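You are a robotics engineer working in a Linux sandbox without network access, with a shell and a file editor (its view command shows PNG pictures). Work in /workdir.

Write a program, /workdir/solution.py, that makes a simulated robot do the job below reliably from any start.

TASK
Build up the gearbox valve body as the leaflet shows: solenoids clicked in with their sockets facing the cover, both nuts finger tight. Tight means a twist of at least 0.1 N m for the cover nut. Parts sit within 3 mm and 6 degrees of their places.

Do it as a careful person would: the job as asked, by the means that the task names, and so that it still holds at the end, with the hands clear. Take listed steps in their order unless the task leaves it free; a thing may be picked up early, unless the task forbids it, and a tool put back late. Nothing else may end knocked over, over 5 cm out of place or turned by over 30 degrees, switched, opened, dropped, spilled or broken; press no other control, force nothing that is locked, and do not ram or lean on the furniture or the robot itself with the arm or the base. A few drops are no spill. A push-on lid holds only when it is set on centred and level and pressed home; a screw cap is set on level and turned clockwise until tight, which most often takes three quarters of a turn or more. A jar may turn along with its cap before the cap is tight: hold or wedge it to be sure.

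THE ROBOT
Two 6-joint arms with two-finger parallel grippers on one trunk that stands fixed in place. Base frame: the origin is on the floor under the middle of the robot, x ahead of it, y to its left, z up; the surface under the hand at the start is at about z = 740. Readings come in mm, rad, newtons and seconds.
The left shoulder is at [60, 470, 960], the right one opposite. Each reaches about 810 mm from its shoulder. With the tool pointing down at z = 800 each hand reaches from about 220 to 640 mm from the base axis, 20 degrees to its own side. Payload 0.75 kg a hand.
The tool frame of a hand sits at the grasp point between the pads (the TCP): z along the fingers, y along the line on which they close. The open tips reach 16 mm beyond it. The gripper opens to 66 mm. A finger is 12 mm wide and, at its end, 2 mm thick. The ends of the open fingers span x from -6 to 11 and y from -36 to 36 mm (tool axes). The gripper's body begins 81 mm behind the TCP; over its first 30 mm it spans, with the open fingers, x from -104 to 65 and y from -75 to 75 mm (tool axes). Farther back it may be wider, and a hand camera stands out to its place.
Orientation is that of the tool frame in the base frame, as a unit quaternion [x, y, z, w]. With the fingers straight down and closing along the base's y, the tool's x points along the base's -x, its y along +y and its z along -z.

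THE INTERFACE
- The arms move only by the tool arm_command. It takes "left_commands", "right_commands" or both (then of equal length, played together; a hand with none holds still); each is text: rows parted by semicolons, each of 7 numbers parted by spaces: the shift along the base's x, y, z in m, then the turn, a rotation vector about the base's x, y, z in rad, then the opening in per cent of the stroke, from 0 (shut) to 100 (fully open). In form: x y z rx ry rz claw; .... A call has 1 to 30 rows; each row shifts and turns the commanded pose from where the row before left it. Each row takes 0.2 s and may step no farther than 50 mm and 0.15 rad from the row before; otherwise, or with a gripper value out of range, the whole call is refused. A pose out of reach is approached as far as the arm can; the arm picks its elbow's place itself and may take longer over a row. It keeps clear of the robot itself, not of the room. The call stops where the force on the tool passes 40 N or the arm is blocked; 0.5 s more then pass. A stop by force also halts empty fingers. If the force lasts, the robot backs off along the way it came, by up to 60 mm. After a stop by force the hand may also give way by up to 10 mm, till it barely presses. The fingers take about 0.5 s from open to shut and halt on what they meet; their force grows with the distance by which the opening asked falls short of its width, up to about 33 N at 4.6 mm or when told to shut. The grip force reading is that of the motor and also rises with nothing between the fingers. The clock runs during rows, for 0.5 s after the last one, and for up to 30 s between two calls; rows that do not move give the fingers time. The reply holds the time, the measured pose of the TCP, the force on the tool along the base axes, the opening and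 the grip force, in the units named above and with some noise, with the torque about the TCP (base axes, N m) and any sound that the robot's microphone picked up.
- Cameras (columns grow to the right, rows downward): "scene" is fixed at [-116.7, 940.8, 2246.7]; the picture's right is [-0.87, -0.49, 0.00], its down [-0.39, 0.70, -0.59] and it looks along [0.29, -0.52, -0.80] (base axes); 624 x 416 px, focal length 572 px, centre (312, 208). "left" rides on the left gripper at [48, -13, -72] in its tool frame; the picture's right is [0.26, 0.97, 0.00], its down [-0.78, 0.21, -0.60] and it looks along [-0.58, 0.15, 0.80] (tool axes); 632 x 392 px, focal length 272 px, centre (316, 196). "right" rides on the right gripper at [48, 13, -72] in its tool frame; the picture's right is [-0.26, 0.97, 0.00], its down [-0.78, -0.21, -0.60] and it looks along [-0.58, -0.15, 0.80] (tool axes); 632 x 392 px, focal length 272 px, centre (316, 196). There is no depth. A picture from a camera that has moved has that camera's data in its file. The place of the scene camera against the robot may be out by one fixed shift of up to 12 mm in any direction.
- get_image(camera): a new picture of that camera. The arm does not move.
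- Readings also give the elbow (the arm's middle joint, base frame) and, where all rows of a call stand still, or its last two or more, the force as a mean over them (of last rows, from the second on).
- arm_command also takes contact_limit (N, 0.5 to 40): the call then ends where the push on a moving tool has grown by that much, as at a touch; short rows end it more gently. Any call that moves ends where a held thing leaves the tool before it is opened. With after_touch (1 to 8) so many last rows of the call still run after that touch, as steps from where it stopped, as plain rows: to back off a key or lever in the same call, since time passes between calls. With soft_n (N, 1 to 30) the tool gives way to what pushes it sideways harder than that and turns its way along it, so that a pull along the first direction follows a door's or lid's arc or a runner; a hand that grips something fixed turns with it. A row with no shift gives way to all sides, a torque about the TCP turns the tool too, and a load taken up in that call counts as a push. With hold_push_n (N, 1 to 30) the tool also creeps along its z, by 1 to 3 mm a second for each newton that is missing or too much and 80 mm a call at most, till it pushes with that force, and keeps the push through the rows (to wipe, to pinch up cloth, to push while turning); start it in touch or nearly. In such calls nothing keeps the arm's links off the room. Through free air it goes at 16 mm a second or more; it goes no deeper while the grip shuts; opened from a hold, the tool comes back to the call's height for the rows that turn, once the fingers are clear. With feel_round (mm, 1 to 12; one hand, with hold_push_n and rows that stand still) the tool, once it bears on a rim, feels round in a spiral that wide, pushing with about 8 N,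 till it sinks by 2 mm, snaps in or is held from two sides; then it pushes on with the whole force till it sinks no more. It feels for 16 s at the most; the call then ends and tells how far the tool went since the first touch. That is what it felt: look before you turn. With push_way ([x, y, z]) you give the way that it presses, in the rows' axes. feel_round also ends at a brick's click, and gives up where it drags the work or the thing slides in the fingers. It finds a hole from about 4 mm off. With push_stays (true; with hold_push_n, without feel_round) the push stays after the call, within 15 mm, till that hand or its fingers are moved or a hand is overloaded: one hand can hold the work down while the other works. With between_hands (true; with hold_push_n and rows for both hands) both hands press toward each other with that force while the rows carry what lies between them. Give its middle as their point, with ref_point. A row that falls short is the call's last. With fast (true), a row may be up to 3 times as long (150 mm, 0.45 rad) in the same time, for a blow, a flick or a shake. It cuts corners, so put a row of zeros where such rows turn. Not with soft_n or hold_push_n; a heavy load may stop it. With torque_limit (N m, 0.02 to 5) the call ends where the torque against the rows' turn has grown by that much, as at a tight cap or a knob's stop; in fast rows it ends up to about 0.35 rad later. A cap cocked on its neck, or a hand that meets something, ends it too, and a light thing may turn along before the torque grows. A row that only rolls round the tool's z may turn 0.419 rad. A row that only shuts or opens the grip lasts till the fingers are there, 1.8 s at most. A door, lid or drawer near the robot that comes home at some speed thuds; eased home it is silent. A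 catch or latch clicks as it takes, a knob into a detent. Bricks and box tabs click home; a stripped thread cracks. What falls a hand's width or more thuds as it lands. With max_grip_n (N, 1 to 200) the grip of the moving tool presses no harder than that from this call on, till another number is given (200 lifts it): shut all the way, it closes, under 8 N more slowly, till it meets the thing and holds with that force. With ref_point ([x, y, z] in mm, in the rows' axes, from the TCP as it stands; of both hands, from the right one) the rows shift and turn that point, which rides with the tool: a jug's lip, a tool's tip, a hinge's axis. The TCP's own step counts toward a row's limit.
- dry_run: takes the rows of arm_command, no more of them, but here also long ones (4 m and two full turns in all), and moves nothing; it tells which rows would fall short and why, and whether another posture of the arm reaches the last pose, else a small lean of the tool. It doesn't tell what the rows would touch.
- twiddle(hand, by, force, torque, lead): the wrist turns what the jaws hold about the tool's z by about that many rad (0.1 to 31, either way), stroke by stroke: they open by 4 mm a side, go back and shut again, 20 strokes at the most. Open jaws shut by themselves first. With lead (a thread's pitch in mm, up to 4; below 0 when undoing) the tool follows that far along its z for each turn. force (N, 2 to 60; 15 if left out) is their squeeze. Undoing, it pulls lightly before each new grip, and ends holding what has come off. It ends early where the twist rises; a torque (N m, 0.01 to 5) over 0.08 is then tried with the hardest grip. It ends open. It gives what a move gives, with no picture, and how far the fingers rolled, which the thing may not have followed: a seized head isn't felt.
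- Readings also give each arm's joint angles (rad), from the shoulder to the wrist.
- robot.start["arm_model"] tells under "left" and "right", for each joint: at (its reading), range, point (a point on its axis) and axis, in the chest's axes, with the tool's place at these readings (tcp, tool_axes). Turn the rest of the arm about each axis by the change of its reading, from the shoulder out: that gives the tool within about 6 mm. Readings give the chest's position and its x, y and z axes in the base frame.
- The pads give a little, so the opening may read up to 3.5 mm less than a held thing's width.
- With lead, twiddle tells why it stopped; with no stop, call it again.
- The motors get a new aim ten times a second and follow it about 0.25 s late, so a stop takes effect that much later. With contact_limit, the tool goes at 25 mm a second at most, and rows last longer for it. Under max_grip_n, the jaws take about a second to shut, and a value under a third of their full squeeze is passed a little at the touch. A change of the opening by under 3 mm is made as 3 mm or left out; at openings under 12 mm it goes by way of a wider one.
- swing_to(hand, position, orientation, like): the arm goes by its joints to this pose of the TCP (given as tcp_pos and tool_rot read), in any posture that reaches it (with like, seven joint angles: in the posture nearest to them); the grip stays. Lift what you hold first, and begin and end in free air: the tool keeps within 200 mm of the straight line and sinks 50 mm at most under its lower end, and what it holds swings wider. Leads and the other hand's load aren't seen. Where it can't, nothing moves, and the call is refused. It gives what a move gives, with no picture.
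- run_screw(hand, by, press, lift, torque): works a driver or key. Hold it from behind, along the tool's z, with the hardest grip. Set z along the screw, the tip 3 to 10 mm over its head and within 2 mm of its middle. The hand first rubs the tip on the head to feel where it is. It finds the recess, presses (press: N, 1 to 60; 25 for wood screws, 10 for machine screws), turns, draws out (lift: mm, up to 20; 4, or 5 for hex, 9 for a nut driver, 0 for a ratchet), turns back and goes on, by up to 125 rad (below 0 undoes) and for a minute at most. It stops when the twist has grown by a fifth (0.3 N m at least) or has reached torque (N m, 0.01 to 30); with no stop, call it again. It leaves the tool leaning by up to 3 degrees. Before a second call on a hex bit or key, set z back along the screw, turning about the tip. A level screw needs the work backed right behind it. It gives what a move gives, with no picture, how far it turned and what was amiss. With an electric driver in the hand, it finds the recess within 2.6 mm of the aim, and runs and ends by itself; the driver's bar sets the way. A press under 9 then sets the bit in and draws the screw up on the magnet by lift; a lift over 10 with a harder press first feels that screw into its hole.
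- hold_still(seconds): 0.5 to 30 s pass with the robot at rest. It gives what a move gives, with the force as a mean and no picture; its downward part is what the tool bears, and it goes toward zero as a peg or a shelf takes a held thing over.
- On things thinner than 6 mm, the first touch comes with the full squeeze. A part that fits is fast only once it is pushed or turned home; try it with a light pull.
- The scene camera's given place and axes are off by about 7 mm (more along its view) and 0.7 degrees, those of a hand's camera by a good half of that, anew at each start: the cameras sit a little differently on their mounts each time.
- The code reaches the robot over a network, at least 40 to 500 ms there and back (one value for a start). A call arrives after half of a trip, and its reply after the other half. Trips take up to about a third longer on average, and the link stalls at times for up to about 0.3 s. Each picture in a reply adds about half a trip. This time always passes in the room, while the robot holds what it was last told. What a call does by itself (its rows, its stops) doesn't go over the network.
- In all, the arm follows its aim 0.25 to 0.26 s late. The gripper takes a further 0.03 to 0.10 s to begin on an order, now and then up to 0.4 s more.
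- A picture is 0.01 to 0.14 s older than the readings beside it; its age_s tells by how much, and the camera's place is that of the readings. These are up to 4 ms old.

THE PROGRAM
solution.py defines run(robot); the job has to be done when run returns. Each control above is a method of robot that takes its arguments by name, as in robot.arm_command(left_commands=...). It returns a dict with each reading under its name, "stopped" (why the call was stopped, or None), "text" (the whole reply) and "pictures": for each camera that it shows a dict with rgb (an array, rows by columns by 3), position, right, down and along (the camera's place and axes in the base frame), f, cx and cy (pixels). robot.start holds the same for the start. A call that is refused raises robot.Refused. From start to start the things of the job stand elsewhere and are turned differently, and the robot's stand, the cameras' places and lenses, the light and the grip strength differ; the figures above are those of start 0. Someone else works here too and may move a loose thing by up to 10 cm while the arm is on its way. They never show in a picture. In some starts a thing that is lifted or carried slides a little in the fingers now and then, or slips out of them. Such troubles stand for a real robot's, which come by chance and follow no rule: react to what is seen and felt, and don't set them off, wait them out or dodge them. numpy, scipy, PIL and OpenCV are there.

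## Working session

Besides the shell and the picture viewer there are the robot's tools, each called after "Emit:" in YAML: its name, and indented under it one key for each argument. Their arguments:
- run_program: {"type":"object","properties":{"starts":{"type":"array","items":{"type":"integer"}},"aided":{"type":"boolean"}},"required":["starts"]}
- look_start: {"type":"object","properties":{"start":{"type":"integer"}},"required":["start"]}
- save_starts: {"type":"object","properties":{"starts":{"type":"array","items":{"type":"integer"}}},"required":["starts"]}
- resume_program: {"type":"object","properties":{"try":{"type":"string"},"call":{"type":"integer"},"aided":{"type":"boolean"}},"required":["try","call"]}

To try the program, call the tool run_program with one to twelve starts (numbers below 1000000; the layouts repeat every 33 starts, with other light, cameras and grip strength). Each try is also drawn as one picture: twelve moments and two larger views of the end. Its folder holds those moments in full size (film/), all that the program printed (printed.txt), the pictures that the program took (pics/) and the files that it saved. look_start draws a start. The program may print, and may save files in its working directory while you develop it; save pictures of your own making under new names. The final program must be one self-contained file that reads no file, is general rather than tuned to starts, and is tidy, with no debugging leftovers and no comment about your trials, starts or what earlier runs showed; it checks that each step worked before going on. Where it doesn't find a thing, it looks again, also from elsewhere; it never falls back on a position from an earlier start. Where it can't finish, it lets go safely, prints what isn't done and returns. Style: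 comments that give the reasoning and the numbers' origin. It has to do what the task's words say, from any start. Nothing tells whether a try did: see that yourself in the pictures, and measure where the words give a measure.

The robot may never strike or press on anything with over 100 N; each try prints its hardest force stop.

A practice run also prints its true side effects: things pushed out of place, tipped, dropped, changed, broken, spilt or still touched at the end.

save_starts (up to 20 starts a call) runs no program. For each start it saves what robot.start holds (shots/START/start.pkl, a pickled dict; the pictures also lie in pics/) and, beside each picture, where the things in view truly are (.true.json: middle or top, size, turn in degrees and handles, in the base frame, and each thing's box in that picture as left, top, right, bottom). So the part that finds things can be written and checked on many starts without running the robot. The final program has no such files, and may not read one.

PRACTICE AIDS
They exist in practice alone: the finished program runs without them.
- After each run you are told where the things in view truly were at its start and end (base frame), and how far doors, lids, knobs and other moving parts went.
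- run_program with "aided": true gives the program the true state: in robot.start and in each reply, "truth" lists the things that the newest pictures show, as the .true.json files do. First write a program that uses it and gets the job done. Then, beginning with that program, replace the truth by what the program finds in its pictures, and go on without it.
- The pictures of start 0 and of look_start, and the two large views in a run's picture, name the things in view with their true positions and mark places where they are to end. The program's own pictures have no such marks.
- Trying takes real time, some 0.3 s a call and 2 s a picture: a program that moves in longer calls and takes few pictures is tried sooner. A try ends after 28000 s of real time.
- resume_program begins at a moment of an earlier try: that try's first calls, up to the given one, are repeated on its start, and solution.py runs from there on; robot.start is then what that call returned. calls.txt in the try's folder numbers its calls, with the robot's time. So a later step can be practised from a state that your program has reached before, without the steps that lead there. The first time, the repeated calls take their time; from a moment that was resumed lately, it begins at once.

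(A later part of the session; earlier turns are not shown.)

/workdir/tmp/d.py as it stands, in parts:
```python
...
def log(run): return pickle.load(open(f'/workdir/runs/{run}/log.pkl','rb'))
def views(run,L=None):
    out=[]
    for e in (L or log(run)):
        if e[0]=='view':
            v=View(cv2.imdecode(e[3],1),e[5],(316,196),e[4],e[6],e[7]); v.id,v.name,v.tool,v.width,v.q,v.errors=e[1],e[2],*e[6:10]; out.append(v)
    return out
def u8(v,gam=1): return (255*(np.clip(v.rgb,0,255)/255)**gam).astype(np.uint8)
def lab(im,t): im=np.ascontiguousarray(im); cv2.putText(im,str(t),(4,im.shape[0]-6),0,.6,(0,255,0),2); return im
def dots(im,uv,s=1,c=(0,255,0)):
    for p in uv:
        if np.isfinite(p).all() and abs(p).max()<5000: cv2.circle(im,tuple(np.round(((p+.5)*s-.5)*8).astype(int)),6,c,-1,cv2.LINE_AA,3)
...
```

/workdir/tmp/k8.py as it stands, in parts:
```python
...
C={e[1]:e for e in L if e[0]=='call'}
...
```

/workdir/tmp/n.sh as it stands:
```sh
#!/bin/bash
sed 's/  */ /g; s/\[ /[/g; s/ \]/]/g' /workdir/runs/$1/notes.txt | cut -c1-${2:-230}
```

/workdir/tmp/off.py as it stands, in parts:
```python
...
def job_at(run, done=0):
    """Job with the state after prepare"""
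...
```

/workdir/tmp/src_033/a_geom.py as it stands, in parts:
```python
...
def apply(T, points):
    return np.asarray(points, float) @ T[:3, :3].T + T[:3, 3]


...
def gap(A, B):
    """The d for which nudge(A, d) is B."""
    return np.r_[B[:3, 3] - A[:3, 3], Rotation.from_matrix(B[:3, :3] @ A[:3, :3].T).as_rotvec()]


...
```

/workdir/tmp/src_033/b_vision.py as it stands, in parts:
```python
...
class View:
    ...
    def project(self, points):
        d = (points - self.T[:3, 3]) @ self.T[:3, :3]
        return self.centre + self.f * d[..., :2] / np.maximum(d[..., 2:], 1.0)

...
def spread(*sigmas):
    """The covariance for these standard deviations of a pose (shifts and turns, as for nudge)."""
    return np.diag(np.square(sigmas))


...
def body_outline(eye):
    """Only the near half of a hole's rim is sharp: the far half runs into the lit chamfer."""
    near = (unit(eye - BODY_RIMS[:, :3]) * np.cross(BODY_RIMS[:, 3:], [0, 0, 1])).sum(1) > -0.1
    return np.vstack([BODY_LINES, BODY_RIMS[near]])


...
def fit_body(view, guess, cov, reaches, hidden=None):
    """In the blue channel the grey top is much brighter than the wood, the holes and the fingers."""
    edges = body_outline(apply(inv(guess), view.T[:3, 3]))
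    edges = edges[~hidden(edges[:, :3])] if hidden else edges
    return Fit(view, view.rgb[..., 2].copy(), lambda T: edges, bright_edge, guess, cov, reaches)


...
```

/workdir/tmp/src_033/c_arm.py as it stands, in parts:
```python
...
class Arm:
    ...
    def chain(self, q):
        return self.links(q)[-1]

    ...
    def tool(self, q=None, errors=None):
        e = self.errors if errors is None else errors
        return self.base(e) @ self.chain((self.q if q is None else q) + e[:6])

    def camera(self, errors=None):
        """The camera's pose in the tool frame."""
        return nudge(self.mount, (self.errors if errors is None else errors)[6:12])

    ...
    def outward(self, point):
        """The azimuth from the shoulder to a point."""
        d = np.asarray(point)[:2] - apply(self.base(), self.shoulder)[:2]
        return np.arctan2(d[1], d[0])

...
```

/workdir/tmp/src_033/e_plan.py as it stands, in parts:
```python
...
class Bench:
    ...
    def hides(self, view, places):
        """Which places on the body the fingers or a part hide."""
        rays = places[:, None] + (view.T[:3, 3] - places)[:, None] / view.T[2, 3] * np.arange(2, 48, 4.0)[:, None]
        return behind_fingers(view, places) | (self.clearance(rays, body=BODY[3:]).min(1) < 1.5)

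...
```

```bash
cd /workdir; tmp/n.sh 033_start44 200 | awk '/^nut/{c++} c>=2' | head -60
```

```text
nut brass left [-34.2 113.1] [0. 0. 0. 0.] 0.04 180.0 -30.0 call 690 
 pick 693 51 1.0 1.0 [-0.79 1.83 0.55 0.02 -0. -0.48]
 at [0.39 0.25 0.35 0.06 -0.14 0.14]
 width 11.8 [0.2 -0.36 0.46 -0.04 -0.07 0.3]
 body 49 0.8 [-0.03 -0.23 0.28 -0.01 0.02 -0.]
 hold 701 41 0.85 [0.05 0.02 -0.05 0.01 -0.04 -0.02] 41 0.85 [-0.16 0.06 0.3 0.02 -1.48 -0.04]
 over 0 [0.42 -0.44 -1.5 -0.1 -0.16 0.09] 493.52
 on [0.49 -0.48 -1.2] 0.09 [0.9 0.4 12.2] [0.16, 0.12, -0.03] 12.2
 forth [0.95 -0.89 -1.68] -2.62 [5.6 -4.2 -4.8] [0.05, -0.03, 0.01] 11.8
 pull [-0.4 -0.74 1.01] -2.62 [10.3 -7.2 -22.] [-0.17, -0.19, 0.0] 12.2
 open [-0.05 0.35 1.2] 2.63 [0.6 -0.6 1.3] [0.01, 0.07, 0.01] 28.1
 shut [0.06 0.45 0.71] 2.62 [0.2 -0.1 2.2] [0.08, 0.01, 0.01] 12.2
 open [-1.33 -0.25 0.26] 2.62 [0. -0.4 1.] [0.0, 0.03, 0.0] 28.1
 shut [0.35 -0.13 0.63] 2.62 [-6.4 4.4 1.5] [-0.12, -0.12, -0.06] 12.2
 open [0.06 -0.24 0.59] 2.62 [0. -0.6 2.4] [0.04, 0.1, 0.0] 28.1
 shut [0.26 -0.14 0.49] 2.62 [-0.1 -0.3 1.2] [0.14, 0.06, 0.01] 12.2
 open [0.46 0.07 1.93] 2.62 [1.2 0.1 0.9] [0.08, 0.08, -0.01] 28.1
 shut [-0.15 1.06 -1.98] 2.62 [0.2 -0.5 -0.2] [0.0, 0.03, 0.04] 12.2
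 open [0.75 0.29 -0.06] 2.62 [1.7 -0.2 1.] [0.07, 0.1, 0.0] 28.1
 shut [0.07 0.29 -1.15] 2.62 [2.9 -0.5 1.2] [0.1, 0.1, 0.01] 12.2
 open [0.48 0.1 0.5] 2.61 [1.4 -0.8 1.5] [0.04, 0.09, 0.03] 28.1
 shut [0.27 0.11 0.28] 2.62 [1.1 0. 4.1] [-0.04, 0.19, 0.02] 12.2
 open [-0.03 0.59 0.33] 2.61 [0.5 0. 2.] [0.01, 0.05, -0.02] 28.1
 shut [-0.13 0.68 -0.45] 2.61 [1.1 -0.3 0.3] [0.13, -0.04, 0.0] 12.2
 #752 t=1455.1 arm_command stopped in row 23 (left hand): the torque grew by the amount asked; the commanded pose is now the measured one ['stopped in row 23 (left hand): the torque grew by the amount
 tight? -1.25 [-0.02, -0.16, 0.23] 12.6 12.2
 body 79 0.75 [-0.64 -0.19 0.03 0.01 0.01 -0.15]
 misfit 757 50 0.98 [0.98] [-0.26 -0.15 0.04 -0.07 0.19 19.02] 1.12
nut brass right stop [-165. 40.] [0. 35. 0. 0.] 11.06 0.0 105.0 call 757 
 pick 762 51 1.0 1.0 [-1.97 -1.14 0.27 0. 0.01 0.76]
 at [0.77 -0.79 0.27 0.05 -0.1 -0.17]
 width 12.2 [0.17 -0.99 -0.72 -0.11 -0.01 -0.1]
 hold 773 51 1.0 [0.32 -0.07 -0.04 0. 0.06 0.01] 51 1.0 [0.46 -0.03 -0.31 0. 0.32 0.01]
 set down [0.54 0.16 -1.69 0.21 -0.14 0.06]
nut brass left [-34.2 -42.9] [0. 0. 0. 0.] 1.57 180.0 -45.0 call 777 
 pick 780 51 1.0 1.0 [0.1 1.82 0.51 0.02 0. 0.42]
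 at [-0.17 -0.93 0.41 -0.04 -0.05 -0.19]
 width 11.8 [0.04 -0.52 -0.49 -0.03 -0.05 -0.12]
 body 70 0.8 [0.43 -0.13 0.47 -0.02 0.08 0.04]
 hold 787 40 0.83 [-0.05 -0.01 -0.21 0. -0.07 0.02] 41 0.85 [0.17 -0.06 -0.57 0. -0.42 0.05]
 over 0 [0.91 -1.01 1.79 -0.16 -0.39 -0.17] 580.29
 on [1.41 -2.23 1.] 0.04 [1.2 -2.2 6.1] [0.09, 0.1, 0.02] 12.2
 forth [-2.37 -4.73 1.5] -2.62 [4.1 -6.3 0.] [0.02, -0.01, 0.02] 11.8
 pull [0.64 -0.85 15.08] -2.62 [0.7 -1.2 -2.8] [-0.08, -0.04, -0.02] 11.8
 body 83 0.93 [0.18 0.37 0.03 0.05 0. 0.]
 hold 803 30 0.61 [-1.67 -0.18 -0.54 0. 0.22 0.01] 47 0.98 [-1.99 -0.16 -0.41 0. 6.73 -0.]
ASTRAY it has shifted too far in the fingers
 hold 805 47 0.98 [-0.02 0.01 0.03 -0. 0.08 0.03] 47 0.98 [-0.06 0.01 0.08 -0. 0.29 0.11]
 set down [0.9 -1.5 0.57 -0.05 -0.16 0.24]
nut brass left [-34.2 -42.9] [0. 0. 0. 0.] 1.73 60.0 -60.0 call 810 
 pick 812 51 1.0 1.0 [-0.93 -3.7 0.75 0. 0.03 0.88]
 at [-0.17 0.3 -0.63 0.04 0.02 -0.04]
 width 12.2 [-1.52 1.87 -1.22 0.53 0.31 -0.04]
 body 75 0.79 [0.15 0.69 0.03 0.14 0.11 0.01]
 hold 820 41 0.84 [0.37 -0.08 0.25 -0. 0.02 0.1] 40 0.83 [0.25 -0.06 0.45 0.01 -0.21 0.36]
 over 0 [-0.84 0.18 -0.84 -0.06 0.17 0.07] 579.81
 #829 t=1599.7 arm_command stopped in row 3 (left hand): the force on the tool passed its limit at 40 N (the readings are from after the stop); the commanded pose is now the measured one ['stopped in 
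 on [-1.65 4.57 -0.45] -0.21 [-0.9 1.8 8.] [-0.06, 0.06, -0.01] 7.4
 #830 t=1604.5 arm_command stopped in row 16 (left hand): the held thing left the tool; the commanded pose is now the measured one ['stopped in row 16 (left hand): the held thing left the tool; the co
ASTRAY it slipped out of the fingers
```

```bash
cd /workdir; cat tmp/d.py tmp/off.py tmp/k8.py; for d in runs/031_* runs/033_*; do grep -n '    body' $d/notes.txt | sed 's/\[/ /;s/\]/ /' | awk -v d=$d '{ if (sqrt($5*$5+$6*$6+$7*$7)>2.2 && $4>0.6) print d, $0}'; done
```

```text
import sys,pickle,time,glob
for _f in sorted(glob.glob('/workdir/src/[a-h]_*.py')): exec(compile(open(_f).read(),_f,'exec'))
np.set_printoptions(suppress=True,linewidth=200,precision=2)
from v import grid,plot
def log(run): return pickle.load(open(f'/workdir/runs/{run}/log.pkl','rb'))
def views(run,L=None):
    out=[]
    for e in (L or log(run)):
        if e[0]=='view':
            v=View(cv2.imdecode(e[3],1),e[5],(316,196),e[4],e[6],e[7]); v.id,v.name,v.tool,v.width,v.q,v.errors=e[1],e[2],*e[6:10]; out.append(v)
    return out
def u8(v,gam=1): return (255*(np.clip(v.rgb,0,255)/255)**gam).astype(np.uint8)
def lab(im,t): im=np.ascontiguousarray(im); cv2.putText(im,str(t),(4,im.shape[0]-6),0,.6,(0,255,0),2); return im
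def dots(im,uv,s=1,c=(0,255,0)):
    for p in uv:
        if np.isfinite(p).all() and abs(p).max()<5000: cv2.circle(im,tuple(np.round(((p+.5)*s-.5)*8).astype(int)),6,c,-1,cv2.LINE_AA,3)
def balance(V):
    for name in ('left','right'):
        g=np.stack(np.meshgrid(np.arange(-15,35,5.),np.arange(-60,120,5.)),-1).reshape(-1,2); P=np.c_[g,0*g[:,0]]
        c=np.vstack([sample(v.rgb,v.project(P)[None])[0] for v in V[:16] if v.name==name]); c=c[np.isfinite(c[:,0])]; c=c[c.sum(1)>np.percentile(c.sum(1),50)]
        w=np.median(c/c.mean(1,keepdims=True),0).astype(np.float32)
        for v in V:
            if v.name==name: v.rgb=v.rgb/w
    return V
def crop(v,K,T,floor=-1e9,txt='',z=4,h=150,gam=.8):
    c=v.project(apply(T,(0,0,-K.height/3))); M=np.array([[z,0,h-z*c[0]],[0,z,h-z*c[1]]]); im=cv2.warpAffine(u8(v,gam),M,(2*h,2*h),flags=cv2.INTER_CUBIC)
    e=K.edges(v,T,floor)
    if len(e): dots(im,(v.project(apply(T,e[:,:3]))-c)*z+h)
    cv2.putText(im,txt,(2,12),0,.45,(255,255,255),1); return im
from d import *
class R: pass
def job_at(run, done=0):
    """Job with the state after prepare"""
    L=log(run); b=[e for e in L if e[0]=='bench'][0]
    s=int(run.split('start')[1])
    r=R(); r.start=pickle.load(open('/workdir/shots/0/start.pkl','rb')); r.n=0
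    job=Job(r)
    for a,e in zip(job.arms,b[3]): a.errors=e
    K={k.name:k for k in (SOLENOID,SCREEN,PIPE,PISTON,SPRING,COVER,NUT)}
    job.bench.loose=[Part(K[k],p,T,f) for k,p,T,f in b[1]]
    for fl in (TABLE+30,TABLE+18): job.bench.add_holder([p for p in job.bench.loose if p.floor==fl])
    for seat in LEAFLET[:done]:
        ps=[p for p in job.bench.loose if (p.kind,p.paint)==(seat.kind,seat.paint)]
        p=min(ps,key=lambda p:p.T[0,3]); job.bench.loose.remove(p); job.bench.holes.append(Seat(p.kind,None,p.T,p.floor)); p.T=seat.T; p.floor=seat.floor; job.bench.fitted.append(p)
    return job,L
def note(*a): print(*[np.round(x,2) if isinstance(x,(float,np.ndarray)) else x for x in a])
import d; d.note=note
def show(c): print(c.arm.name,round(c.cost,1),c.seat.T[:2,3],c.grip,heading(c.first)/DEG,c.arm.joints(c.part.T@c.first@inv(c.hold)))
from d import *
run,a,b,hand=sys.argv[1],int(sys.argv[2]),int(sys.argv[3]),sys.argv[4]
L=log(run)
C={e[1]:e for e in L if e[0]=='call'}
for n in range(a,b):
    r=C[n][4]
    if hand+'_opening' in r:
        rows=np.array([[float(x) for x in s.split()] for s in C[n][3].get(hand+'_commands','0 0 0 0 0 0 0').split(';')])
        print(n,C[n][2][:5],len(rows),(rows[:,:3].sum(0)*1000).round(1),rows[:,5].sum().round(2),'|',r[hand+'_tcp_pos'],r[hand+'_opening'],r[hand+'_wrist_force'],r[hand+'_joint angles'],(r['stopped'] or '')[:50],[l for l in r['text'].split('\n') if 'heard' in l])
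    else: print(n,'look')
runs/031_start33 198:    body 108 0.78   1.65 -0.61  1.95 -0.09 -0.1  -0.02 
runs/031_start36 473:    body 148 0.98  -0.57 -3.93 -0.39  0.08 -0.03 -0.58 
runs/033_start43 191:    body 116 0.9  -0.48 -0.13 -3.09 -0.06  0.03 -0.   
runs/033_start47 194:    body 186 0.93  -0.8   0.   -2.77 -0.02  0.18  0.07 
runs/033_start47 472:    body 70 0.9  -2.96  2.2  -0.4  -0.03 -0.03  0.09 
runs/033_start47 494:    body 110 0.98  -7.03  5.34  0.4  -0.31 -0.13  0.1  
runs/033_start47 497:    body 118 0.97  -3.38  2.72  0.12 -0.01  0.01  0.19 
runs/033_start47 528:    body 113 0.99  -7.52  5.35  1.25 -0.26 -0.16  0.4  
runs/033_start47 531:    body 112 0.97  -3.43  2.37 -0.07 -0.02 -0.07  0.19 
runs/033_start47 538:    body 119 0.98  -4.76  3.31  0.27 -0.17  0.05  0.4  
runs/033_start51 183:    body 96 0.88   0.33 -0.82 -2.35 -0.09  0.03 -0.12 
runs/033_start51 446:    body 76 0.87   0.54  0.08  2.14  0.02 -0.04 -0.04 
```

```bash
cd /workdir/tmp; cat > q1.py <<'EOF'
from d import *
run='033_start47'
L=log(run); V=views(run,L); C={e[1]:e for e in L if e[0]=='call'}
for v in V:
    if v.name=='left' and v.id>680:
        r=C[v.id][4]
        print(v.id, v.q.round(3), np.array(r['left_joint angles']), r['left_tcp_pos'], r['left_elbow'])
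        print('      ',(v.errors*([1e3]*6+[1]*3+[1e3]*3+[1]*3+[1e3])).round(1))
EOF
OMP_NUM_THREADS=1 python3 q1.py; python3 k8.py 033_start47 778 800 left;  python3 k8.py 033_start47 840 852 left
```

```text
778 arm_c 3 [  2.5   3.1 -17.2] -0.01 | [335.2, 132.6, 773.6] 24.8 [-0.6, -1.1, 1.5] [0.915, 0.625, 0.0, 1.66, -0.077, 0.937, -0.489]  []
779 arm_c 1 [ 0.3  0.7 -0.4] -0.0 | [335.3, 133.8, 773.0] 24.8 [0.3, -0.7, 1.7] [0.913, 0.625, 0.0, 1.662, -0.077, 0.935, -0.49]  []
780 arm_c 4 [ -0.2  -0.3 -13.4] -0.0 | [335.3, 133.9, 759.2] 24.8 [-0.2, -0.3, 2.2] [0.913, 0.654, 0.0, 1.663, -0.077, 0.904, -0.49]  []
781 arm_c 1 [0. 0. 0.] 0.0 | [334.9, 134.4, 759.0] 12.2 [-1.3, 1.4, 4.4] [0.913, 0.654, 0.0, 1.663, -0.077, 0.908, -0.49]  []
782 arm_c 3 [ 1.6 -1.9 21.2] 0.0 | [334.6, 135.9, 767.8] 12.2 [2.2, -3.2, -3.1] [0.913, 0.635, 0.0, 1.663, -0.08, 0.932, -0.49]  []
783 arm_c 21 [124.8 -84.   74.1] 0.58 | [461.3, 47.9, 851.6] 12.2 [1.3, -0.7, 0.9] [0.836, 1.016, 0.0, 0.611, -0.073, 1.532, -0.03]  []
784 look
785 arm_c 1 [ 2.6 -1.1  2.5] -0.0 | [462.7, 47.9, 850.2] 12.2 [-6.2, 7.5, 0.1] [0.836, 1.03, 0.0, 0.588, -0.079, 1.546, -0.03]  []
786 arm_c 1 [ 0.4 -2.1  0. ] -0.0 | [464.1, 45.8, 850.0] 12.2 [-0.2, -0.6, 1.1] [0.836, 1.037, 0.0, 0.574, -0.077, 1.545, -0.03]  []
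787 arm_c 1 [-1.3  1.9 15.5] -0.0 | [461.2, 48.6, 850.2] 12.2 [0.1, -0.3, -1.9] [0.836, 1.037, 0.0, 0.572, -0.077, 1.566, -0.03]  []
788 arm_c 1 [ 4.2 -4.   5.3] -0.0 | [464.5, 45.0, 855.3] 12.2 [4.9, -5.3, -1.7] [0.834, 1.033, 0.0, 0.564, -0.072, 1.553, -0.031]  []
789 arm_c 1 [ -4.9   7.8 -27.5] 0.0 | [462.9, 48.3, 848.0] 12.2 [-0.8, 0.7, 0.7] [0.834, 1.033, 0.0, 0.588, -0.075, 1.545, -0.033]  []
790 arm_c 1 [ 2.8 -7.  26.3] -0.01 | [463.3, 47.0, 851.7] 12.2 [0.2, 0.1, -1.8] [0.836, 1.035, 0.0, 0.572, -0.079, 1.553, -0.035]  []
791 arm_c 3 [ -2.5   4.6 -33.2] 0.0 | [462.9, 47.5, 846.3] 12.2 [0.6, 0.1, 14.5] [0.836, 1.033, 0.0, 0.595, -0.077, 1.534, -0.037]  []
792 arm_c 20 [ 0.1 -4.2 19.9] -2.58 | [461.6, 47.6, 844.6] 12.3 [5.0, -6.7, 0.5] [0.838, 1.004, 0.0, 0.66, -0.08, 1.485, -2.613]  []
793 arm_c 5 [ 2.6  0.9 20.9] 0.01 | [460.6, 48.4, 851.3] 12.2 [-3.7, 3.8, -15.6] [0.838, 1.009, 0.0, 0.627, -0.079, 1.525, -2.621]  []
794 arm_c 1 [ -4.2   1.9 -19.5] -0.01 | [460.7, 48.6, 851.6] 12.2 [-6.1, 6.1, -5.8] [0.838, 1.012, 0.0, 0.618, -0.079, 1.532, -2.621]  []
795 arm_c 1 [0. 0. 0.] 0.0 | [461.1, 47.9, 849.3] 28.2 [5.3, -5.6, 0.0] [0.838, 1.016, 0.0, 0.62, -0.079, 1.524, -2.621]  []
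796 arm_c 1 [ 2.8 -0.1 -6.2] 0.0 | [464.1, 46.4, 851.8] 28.2 [-6.0, 6.6, -0.7] [0.834, 1.03, 0.0, 0.585, -0.077, 1.539, -2.625]  []
797 arm_c 14 [0. 0. 0.] 5.23 | [464.3, 47.2, 852.3] 28.2 [-0.7, 1.1, 0.6] [0.833, 1.035, 0.0, 0.572, -0.073, 1.552, 2.609]  []
798 arm_c 3 [ -1.3   1.4 -11.8] -0.0 | [462.8, 49.2, 837.1] 28.2 [3.8, -4.9, 0.4] [0.833, 1.035, 0.0, 0.621, -0.073, 1.51, 2.615]  []
799 arm_c 1 [ 2.8 -5.6 29.4] -0.0 | [464.2, 45.7, 850.1] 28.2 [0.9, -1.0, -2.4] [0.836, 1.023, 0.0, 0.602, -0.077, 1.52, 2.618]  []
840 arm_c 3 [ -3.5   3.8 -32.1] -0.0 | [464.3, 47.2, 840.1] 28.2 [1.4, -0.7, 2.1] [0.834, 1.026, 0.0, 0.628, -0.075, 1.496, 2.613]  []
841 arm_c 1 [0. 0. 0.] 0.0 | [462.7, 46.5, 839.8] 12.2 [1.1, -1.4, 5.1] [0.834, 1.026, 0.0, 0.63, -0.072, 1.496, 2.613]  []
842 arm_c 30 [0. 0. 0.] -5.22 | [463.5, 50.8, 837.6] 12.5 [-5.1, 5.0, 0.3] [0.831, 1.03, 0.0, 0.632, -0.077, 1.506, -1.283] stopped in row 25 (left hand): the torque grew by  []
843 arm_c 4 [0. 0. 0.] -0.22 | [464.3, 51.5, 837.6] 12.8 [-4.4, 6.0, -3.8] [0.826, 1.03, 0.0, 0.63, -0.07, 1.508, -1.475]  []
844 arm_c 1 [0. 0. 0.] 0.0 | [463.1, 49.3, 837.6] 27.7 [0.3, -1.7, 0.5] [0.831, 1.03, 0.0, 0.628, -0.072, 1.503, -1.497]  []
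845 arm_c 7 [ 4.2 -4.9 65.2] 0.02 | [465.9, 43.0, 891.1] 27.7 [0.1, 0.6, -2.4] [0.833, 1.009, 0.0, 0.492, -0.065, 1.62, -1.492]  []
846 arm_c 4 [0. 0. 0.] 1.49 | [468.8, 42.7, 907.2] 27.7 [-3.9, 5.5, -0.7] [0.841, 1.058, 0.0, 0.342, -0.098, 1.717, 0.002]  []
847 look
848 swing 1 [0. 0. 0.] 0.0 | [464.5, 46.7, 906.4] 27.7 [7.9, -8.8, 0.4] [0.841, 0.969, 0.0, 0.522, -0.096, 1.625, 0.003]  []
849 arm_c 4 [-12.3  14.3 -40.6] -0.03 | [452.3, 59.7, 883.4] 36.6 [1.7, -1.4, 0.5] [0.836, 1.0, 0.0, 0.538, -0.079, 1.689, -0.031]  []
850 look
851 arm_c 1 [0. 0. 0.] 0.0 | [451.9, 59.7, 882.9] 27.7 [1.6, -2.0, 1.0] [0.836, 1.0, 0.0, 0.539, -0.077, 1.689, -0.031]  []Traceback (most recent call last):
  File "/workdir/tmp/q1.py", line 7, in <module>
    print(v.id, v.q.round(3), np.array(r['left_joint angles']), r['left_tcp_pos'], r['left_elbow'])
                                       ~^^^^^^^^^^^^^^^^^^^^^
KeyError: 'left_joint angles'
```

```bash
cd /workdir/tmp; cat > q1.py <<'EOF'
from d import *
from off import job_at
run='033_start47'
job,L=job_at(run); V=views(run,L); C={e[1]:e for e in L if e[0]=='call'}
arm=job.arms[0]
for v in V:
    if v.name=='left' and v.id>680:
        r=C[v.id-1][4]
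        j=np.array(r['left_joint angles'])[[0,1,3,4,5,6]]
        print(v.id, (v.q*1000).round(0), (j-v.q)*1000, r['left_tcp_pos'], arm.chain(j)[:3,3]-r['left_tcp_pos'], arm.chain(v.q)[:3,3]-r['left_tcp_pos'])
        print('      ',(v.errors*([1e3]*6+[1]*3+[1e3]*3+[1]*3+[1e3])).round(1))
EOF
OMP_NUM_THREADS=1 python3 q1.py
```

```text
691 [ 919.  582. 1660.  -79.  971. -213.] [-1.21 -0.74 -1.62  0.06  1.32 -0.39] [334.7, 131.3, 792.7] [ 0.71 -0.05  0.7 ] [ 0. -0.  0.]
       [ -0.    7.1 -11.3  75.5 -75.9  57.9  -6.1   0.3   2.    3.5   3.2   8.4  -8.8 -36.1   2.9  25.2]
699 [ 620.  617. 1356.  -78. 1247.   15.] [-0.18  0.98 -2.13 -0.82  2.75 -0.6 ] [461.4, 201.5, 854.2] [0.17 0.19 0.14] [0. 0. 0.]
       [ -0.    7.1 -11.3  75.5 -75.9  57.9  -6.1   0.3   2.    3.5   3.2   8.4  -8.8 -36.1   2.9  25.2]
753 [ 623.  583. 1297.  -87. 1316.    9.] [ 0.31  1.75 -3.77 -0.34  2.81 -0.02] [467.8, 197.8, 887.6] [ 0.29 -0.3   0.21] [ 0.  0. -0.]
       [ -0.    7.1 -11.3  75.5 -75.9  57.9  -6.1   0.3   2.    3.5   3.2   8.4  -8.8 -36.1   2.9  25.2]
777 [ 922.  594. 1644.  -77.  990. -474.] [ 0.19  0.9   0.31 -0.08  0.13 -1.32] [333.8, 130.3, 791.1] [-0.23  0.19 -0.46] [ 0. -0.  0.]
       [ -0.    7.  -11.5  76.  -76.4  57.6  -6.1   0.3   2.    3.    3.9   8.1  -8.9 -35.9   2.8  25.2]
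784 [ 835. 1014.  614.  -71. 1531.  -29.] [ 1.03  2.04 -3.3  -1.98  1.46 -1.11] [461.3, 47.9, 851.6] [-0.01 -0.3  -0.18] [ 0.  0. -0.]
       [ -0.    7.  -11.5  76.  -76.4  57.6  -6.1   0.3   2.    3.    3.9   8.1  -8.9 -35.9   2.8  25.2]
847 [ 840. 1049.  361.  -99. 1705.    4.] [  0.55   8.88 -18.94   0.53  11.96  -1.54] [468.8, 42.7, 907.2] [-0.36 -0.3   0.38] [ 0. -0.  0.]
       [  0.    6.1  -8.3  75.7 -78.6  57.   -6.1   0.3   2.    3.    3.6   8.2  -8.5 -36.2   3.3  25.8]
850 [ 835. 1000.  539.  -77. 1688.  -31.] [ 1.23  0.21 -0.51 -1.78  0.72  0.07] [452.3, 59.7, 883.4] [-0.29 -0.2   0.06] [-0.  0.  0.]
       [ -0.    5.8  -7.1  75.5 -79.   56.4  -6.1   0.3   2.1   3.4   3.1   8.4  -8.3 -36.4   3.5  26.7]
920 [ 822. 1075.  314.  -43. 1735.    2.] [  0.18   8.72 -17.41   0.79  11.62  -1.78] [468.3, 43.2, 904.8] [-0.4   0.02 -0.01] [-0.  0. -0.]
       [ -0.    5.2  -4.7  76.7 -80.4  54.6  -6.1   0.2   2.1   2.2   2.8   7.9  -7.9 -36.5   3.9  27.4]
923 [ 837. 1022.  506.  -79. 1709.  -30.] [ 0.54  3.57 -7.39 -0.29  6.54 -1.29] [451.4, 58.8, 880.0] [-0.34 -0.02  0.18] [ 0. -0.  0.]
       [ -0.    4.5   2.2  78.4 -86.   51.1  -6.    0.1   2.2   1.    1.9   7.2  -6.8 -36.7   5.6  29.6]
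937 [ 824. 1051.  370.  -57. 1710.  -10.] [ 0.37  0.29  1.66 -0.67 -0.15 -0.09] [468.3, 45.9, 902.8] [-0.23  0.12 -0.66] [ 0. -0.  0.]
       [ -0.   -3.5  18.   80.2 -93.5  47.8  -6.1  -0.1   2.2  -0.5   1.9   6.5  -4.8 -37.6   5.7  31.8]
```

```bash
cd /workdir/tmp; cat > q2.py <<'EOF'
from d import *
from off import job_at
run='033_start47'
job,L=job_at(run,16); V=views(run,L)
arm=job.arms[0]
E0=[v for v in V if v.id==691][0].errors
ims=[]
for v in V:
    if v.name=='left' and v.id>600:
        arm.errors=E0; v.tool=arm.tool(v.q); v.T=v.tool@arm.camera()
        f=fit_body(v,np.eye(4),spread(8,8,6,.05,.05,.05),(16,12,8,5,3,2,2),lambda p: job.bench.hides(v,p))
        print(v.id,(v.q*1000).round(0),f.hits,round(f.share,2),gap(np.eye(4),f.T)*[1,1,1,57,57,57],np.sqrt(np.diag(f.cov))*[1,1,1,57,57,57])
        if v.id in (784,847,850,920):
            im=u8(v,.8); e=body_outline(v.T[:3,3]); dots(im,v.project(apply(f.T,e[:,:3]))); ims.append(lab(im,v.id))
cv2.imwrite('a.png',np.vstack([np.hstack(ims[:2]),np.hstack(ims[2:])])[...,::-1])
EOF
OMP_NUM_THREADS=1 python3 q2.py
```

```text
602 [ 736.  818. 1004.  -72. 1407.  124.] 76 0.84 [-0.25 -0.44 -0.47 -0.01 -0.04 -0.07] [0.09 0.16 0.48 0.24 0.55 0.08]
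620 [1062.  817. 1148. -101. 1175.  207.] 20 0.95 [ 0.55 -0.24 -0.38 -0.15 -0.45 -0.15] [5.1  2.19 2.97 0.91 1.55 1.47]
630 [ 787.  873.  937.  -69. 1322.  -79.] 57 0.98 [ 0.26  0.21 -0.46 -0.01 -1.26 -0.01] [0.13 0.17 0.34 0.19 0.75 0.12]
636 [ 785.  883.  962.  -71. 1280.  -80.] 33 0.8 [ 0.11  0.06 -0.32 -0.16 -0.53 -0.11] [0.15 0.27 0.38 0.3  0.51 0.19]
642 [ 787.  846.  945.  -72. 1327.  -86.] 82 0.95 [ 0.15 -0.19 -0.77  0.07 -0.11 -0.08] [0.11 0.13 0.22 0.17 0.49 0.1 ]
644 [  245.   951.   901.    16.  1348. -1337.] 38 0.95 [-0.17 -0.38  0.46  0.21 -0.03 -0.2 ] [0.87 7.4  4.82 2.08 2.37 0.35]
658 [ 716.  758. 1094.   -4. 1324. -955.] 38 0.29 [-1.38 -2.2  -4.52  0.12 -5.39  0.08] [0.26 1.17 0.64 0.33 0.6  0.13]
663 [ 715.  759. 1120.   -4. 1280. -966.] 39 0.34 [ 2.53  6.29  7.36  1.07  3.39 -0.07] [0.16 1.13 0.43 0.24 0.86 0.11]
673 [ 715.  733. 1118.    1. 1297. -964.] 138 0.97 [ 0.6   0.19 -0.82  0.1   0.11  0.05] [0.1  0.12 0.2  0.12 0.29 0.09]
691 [ 919.  582. 1660.  -79.  971. -213.] 27 0.96 [ 0.8  -0.23  0.11 -0.02 -0.33  0.01] [4.95 4.69 2.09 1.35 1.47 2.41]
699 [ 620.  617. 1356.  -78. 1247.   15.] 38 0.66 [ 0.06  0.17  0.01  0.15 -0.19  0.08] [0.49 0.74 5.98 2.72 2.65 0.21]
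753 [ 623.  583. 1297.  -87. 1316.    9.] 83 0.92 [-0.48 -0.07  1.14 -0.35 -0.28 -0.25] [0.11 0.12 1.4  0.77 0.9  0.1 ]
777 [ 922.  594. 1644.  -77.  990. -474.] 6 0.3 [ 0.39 -0.    0.38  0.01  0.1  -0.01] [6.63 8.   4.18 1.44 2.59 2.46]
784 [ 835. 1014.  614.  -71. 1531.  -29.] 70 0.9 [-2.96  2.2  -0.42 -0.04 -0.06  0.1 ] [0.12 0.13 0.23 0.27 0.48 0.1 ]
847 [ 840. 1049.  361.  -99. 1705.    4.] 108 0.97 [-7.46  5.61  0.39 -0.39 -0.14  0.09] [0.15 0.12 0.3  0.25 0.5  0.1 ]
850 [ 835. 1000.  539.  -77. 1688.  -31.] 117 0.98 [-3.85  3.    0.05  0.01 -0.1   0.21] [0.12 0.14 0.26 0.15 0.53 0.1 ]
920 [ 822. 1075.  314.  -43. 1735.    2.] 113 0.99 [-8.45  5.95  1.16 -0.28 -0.21  0.43] [0.13 0.11 0.26 0.23 0.44 0.09]
923 [ 837. 1022.  506.  -79. 1709.  -30.] 113 0.95 [-4.79  3.41 -0.13  0.01 -0.34  0.28] [0.12 0.15 0.24 0.15 0.47 0.1 ]
937 [ 824. 1051.  370.  -57. 1710.  -10.] 113 0.98 [-7.97  5.43  0.12 -0.2   0.12  0.51] [0.12 0.1  0.26 0.2  0.47 0.08]
```

View /workdir/tmp/a.png

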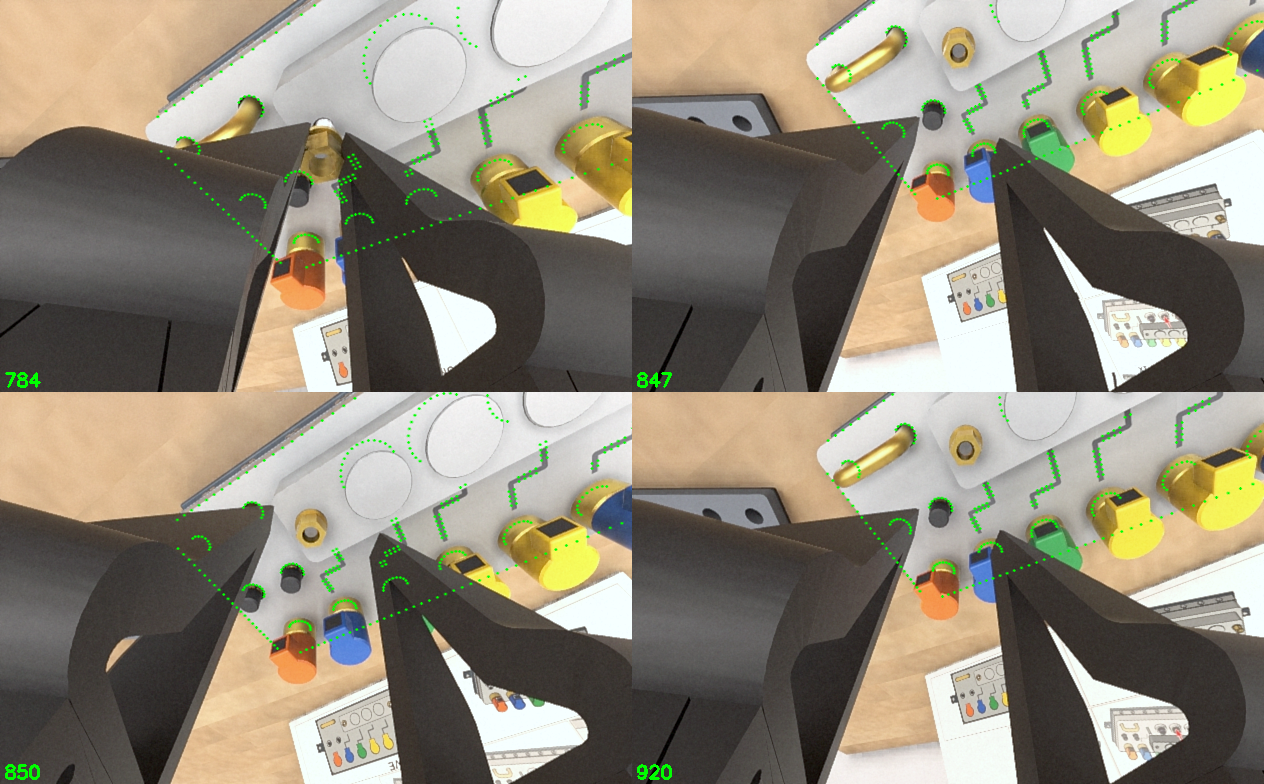

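```bash
cd /workdir/tmp; cat > q3.py <<'EOF'
from d import *
from off import job_at
import os
for run in sorted(os.listdir('../runs')):
    if not run.startswith(('033','031')): continue
    try: job,L=job_at(run,16)
    except Exception as e: continue
    Vs=[e for e in L if e[0]=='view']
    b=[e for e in L if e[0]=='bench'][0]
    out=[]
    for e in Vs:
        if e[8][2]<0.72 and e[1]>500:
            v=views(run,[e])[0]
            arm=job.arms[v.name=='right']; arm.errors=b[3][v.name=='right']; v.tool=arm.tool(v.q); v.T=v.tool@arm.camera()
            f=fit_body(v,np.eye(4),spread(8,8,6,.02,.02,.02),(16,12,8,5,3,2,2),lambda p: job.bench.hides(v,p))
            if f.share>.7 and f.hits>50:
                o=arm.outward(v.tool[:3,3]); g=gap(np.eye(4),f.T)
                print(run,v.name[0],v.id,(v.q*1000).round(0),'rad %.1f tan %.1f z %.1f'%(-(g[0]*np.cos(o)+g[1]*np.sin(o)),-g[0]*np.sin(o)+g[1]*np.cos(o),g[2]),(g[3:]*57).round(1),(arm.errors[:6]*1000).round(0))
EOF
OMP_NUM_THREADS=1 python3 q3.py
```

```text
031_start28 l 767 [ 835.  983.  555.   -4. 1581. -123.] rad -0.2 tan 0.2 z -0.4 [ 0.  -0.1  0. ] [  0.   1.   5.   2.  19. -93.]
031_start28 l 822 [ 835.  899.  654.  -14. 1466.   50.] rad -0.1 tan -0.0 z -0.6 [-0.  -0.1  0. ] [  0.   1.   5.   2.  19. -93.]
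031_start33 l 861 [ 824.  904.  637.   -3. 1510.   17.] rad -0.2 tan 0.5 z 0.0 [0.1 0.  0. ] [  0.   0.   6. -12. -29.  15.]
031_start35 l 681 [ 778.  848.  589. -124. 1588.  518.] rad -0.3 tan -0.5 z -0.6 [ 0.1  0.  -0.1] [  0.   2.   4.   9.  -5. -14.]
031_start35 l 697 [1020.  869.  662. -376. 1392.  800.] rad -0.6 tan -0.1 z -1.1 [ 0.1 -0.  -0.1] [  0.   2.   4.   9.  -5. -14.]
031_start35 l 1040 [ 837.  913.  656.  -22. 1475.    3.] rad -0.0 tan -0.1 z -0.9 [ 0.1  0.  -0.3] [  0.   2.   4.   9.  -5. -14.]
031_start36 l 856 [ 811.  964.  535.  108. 1555.   22.] rad -4.7 tan -6.5 z -1.1 [ 0.2 -0.  -1.1] [  0.  11.  -3. -96.  63.  97.]
031_start36 l 859 [ 808.  935.  639.   91. 1504.  -48.] rad -2.0 tan -1.4 z -0.0 [ 0.1 -0.1 -0.4] [  0.  11.  -3. -96.  63.  97.]
031_start36 l 875 [ 798.  900.  624.  124. 1490.   -7.] rad -2.9 tan -3.3 z -0.6 [ 0.1 -0.  -0.6] [  0.  11.  -3. -96.  63.  97.]
031_start38 l 802 [ 845. 1001.  534.  -47. 1610.   85.] rad 0.0 tan 0.2 z -0.5 [-0.   0.  -0.1] [  0.  -0.   0.  45.   2. -42.]
031_start38 l 874 [ 834. 1038.  418.  -20. 1636.   10.] rad 0.3 tan 0.1 z -0.3 [0.  0.1 0.2] [  0.  -0.   0.  45.   2. -42.]
031_start39 l 822 [ 833. 1001.  508.    5. 1601.   82.] rad -0.0 tan -0.2 z -0.3 [ 0.1 -0.   0. ] [  0.   7.  -9.  -1.  36. -36.]
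031_start39 l 878 [ 840.  886.  701.  -19. 1427.   14.] rad -0.5 tan 0.2 z -0.3 [ 0.  -0.1 -0.2] [  0.   7.  -9.  -1.  36. -36.]
031_start40 r 888 [ 789.  898.  676.   -7. 1561.  -41.] rad 0.0 tan -0.1 z -0.3 [ 0.2 -0.   0.1] [  0.   9.  -5.  14. -54.  -5.]
031_start41 l 889 [ 822.  884.  682.   11. 1454.   27.] rad -0.7 tan 0.3 z -0.1 [-0.1 -0.1 -0.2] [  0.   5.  -1. -21.   9.  42.]
031_start42 l 831 [ 836.  948.  591.  -45. 1539.   32.] rad -0.1 tan 0.4 z -0.8 [ 0.1 -0.1 -0.2] [  0.   6.  -8.  28. -36. -61.]
031_start7 r 857 [ 788.  893.  692.    2. 1552.  -15.] rad 0.1 tan -0.2 z -0.5 [ 0.1 -0.1  0.2] [  0.   7.  -4.  14. -53.  -9.]
033_start43 l 849 [ 812.  898.  657.   44. 1478.   16.] rad -0.5 tan 1.0 z -0.3 [ 0.1 -0.1 -0.2] [  0.   6.   4. -72.  14.  16.]
033_start44 l 833 [ 843.  999.  527.  -36. 1608. -218.] rad -0.1 tan 0.4 z 0.1 [0.1 0.1 0. ] [ 0. -1.  3. 33.  1. -1.]
033_start44 l 885 [ 841.  920.  609.  -46. 1513.   19.] rad -0.2 tan 0.0 z -0.2 [ 0.1 -0.  -0. ] [ 0. -1.  3. 33.  1. -1.]
033_start46 l 782 [ 831.  886.  703.   -2. 1438.   31.] rad 0.1 tan 0.5 z -1.5 [ 0.   0.1 -0.1] [  0.   3.   4.   0.  12. -31.]
033_start47 l 784 [ 835. 1014.  614.  -71. 1531.  -29.] rad 3.6 tan -0.7 z -0.9 [-0.  -0.1  0.1] [ -0.   8. -10.  74. -78.  61.]
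033_start47 l 847 [ 840. 1049.  361.  -99. 1705.    4.] rad 9.0 tan -1.7 z -0.1 [-0.4 -0.1  0.1] [ -0.   8. -10.  74. -78.  61.]
033_start47 l 850 [ 835. 1000.  539.  -77. 1688.  -31.] rad 4.7 tan -0.7 z -0.4 [-0.  -0.1  0.2] [ -0.   8. -10.  74. -78.  61.]
033_start47 l 920 [ 822. 1075.  314.  -43. 1735.    2.] rad 10.0 tan -2.1 z 0.6 [-0.3 -0.2  0.5] [ -0.   8. -10.  74. -78.  61.]
033_start47 l 923 [ 837. 1022.  506.  -79. 1709.  -30.] rad 5.7 tan -1.2 z -0.6 [-0.  -0.3  0.3] [ -0.   8. -10.  74. -78.  61.]
033_start47 l 937 [ 824. 1051.  370.  -57. 1710.  -10.] rad 9.3 tan -2.1 z -0.4 [-0.2  0.1  0.5] [ -0.   8. -10.  74. -78.  61.]
033_start48 l 842 [ 836.  969.  569.   13. 1563.  125.] rad -0.5 tan -0.1 z -0.2 [ 0.  -0.1 -0.1] [  0.   2.   5.  -9.  37. -77.]
033_start48 l 906 [ 839.  908.  631.   -7. 1477.   32.] rad 0.4 tan 0.0 z -1.1 [-0.   0.3 -0.3] [  0.   2.   5.  -9.  37. -77.]
033_start49 l 988 [ 831.  921.  634.  -31. 1488.   17.] rad -0.3 tan 0.3 z -0.5 [ 0.   0.  -0.1] [ 0.  5. -4.  9. -9. 40.]
033_start50 l 1078 [ 843.  912.  617.  -52. 1489.   43.] rad -0.4 tan 0.5 z -0.7 [0. 0. 0.] [  0.   1.   1.  38.   2. -46.]
033_start51 l 809 [ 792.  946.  546.   46. 1595.   23.] rad 0.2 tan -0.3 z -1.4 [0.1 0.1 0. ] [   0.   11.  -10.  -72.  -66. -144.]
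033_start52 r 864 [ 783.  879.  703.   34. 1530.  -13.] rad 0.4 tan 0.0 z -0.5 [ 0.2 -0.1  0.1] [  0.   4.   1. -16. -23.  -5.]
033_start53 r 530 [ 863. 1014.  632.   39. 1275.  108.] rad 0.0 tan 0.2 z -0.2 [0.  0.1 0.1] [  0.   0.   6. -57. -15.   5.]
033_start54 l 872 [ 821.  902.  672.    5. 1464.   36.] rad -0.4 tan 0.4 z -0.6 [ 0.1 -0.1 -0.1] [  0.   0.   2.  -8.  -8. -26.]
```

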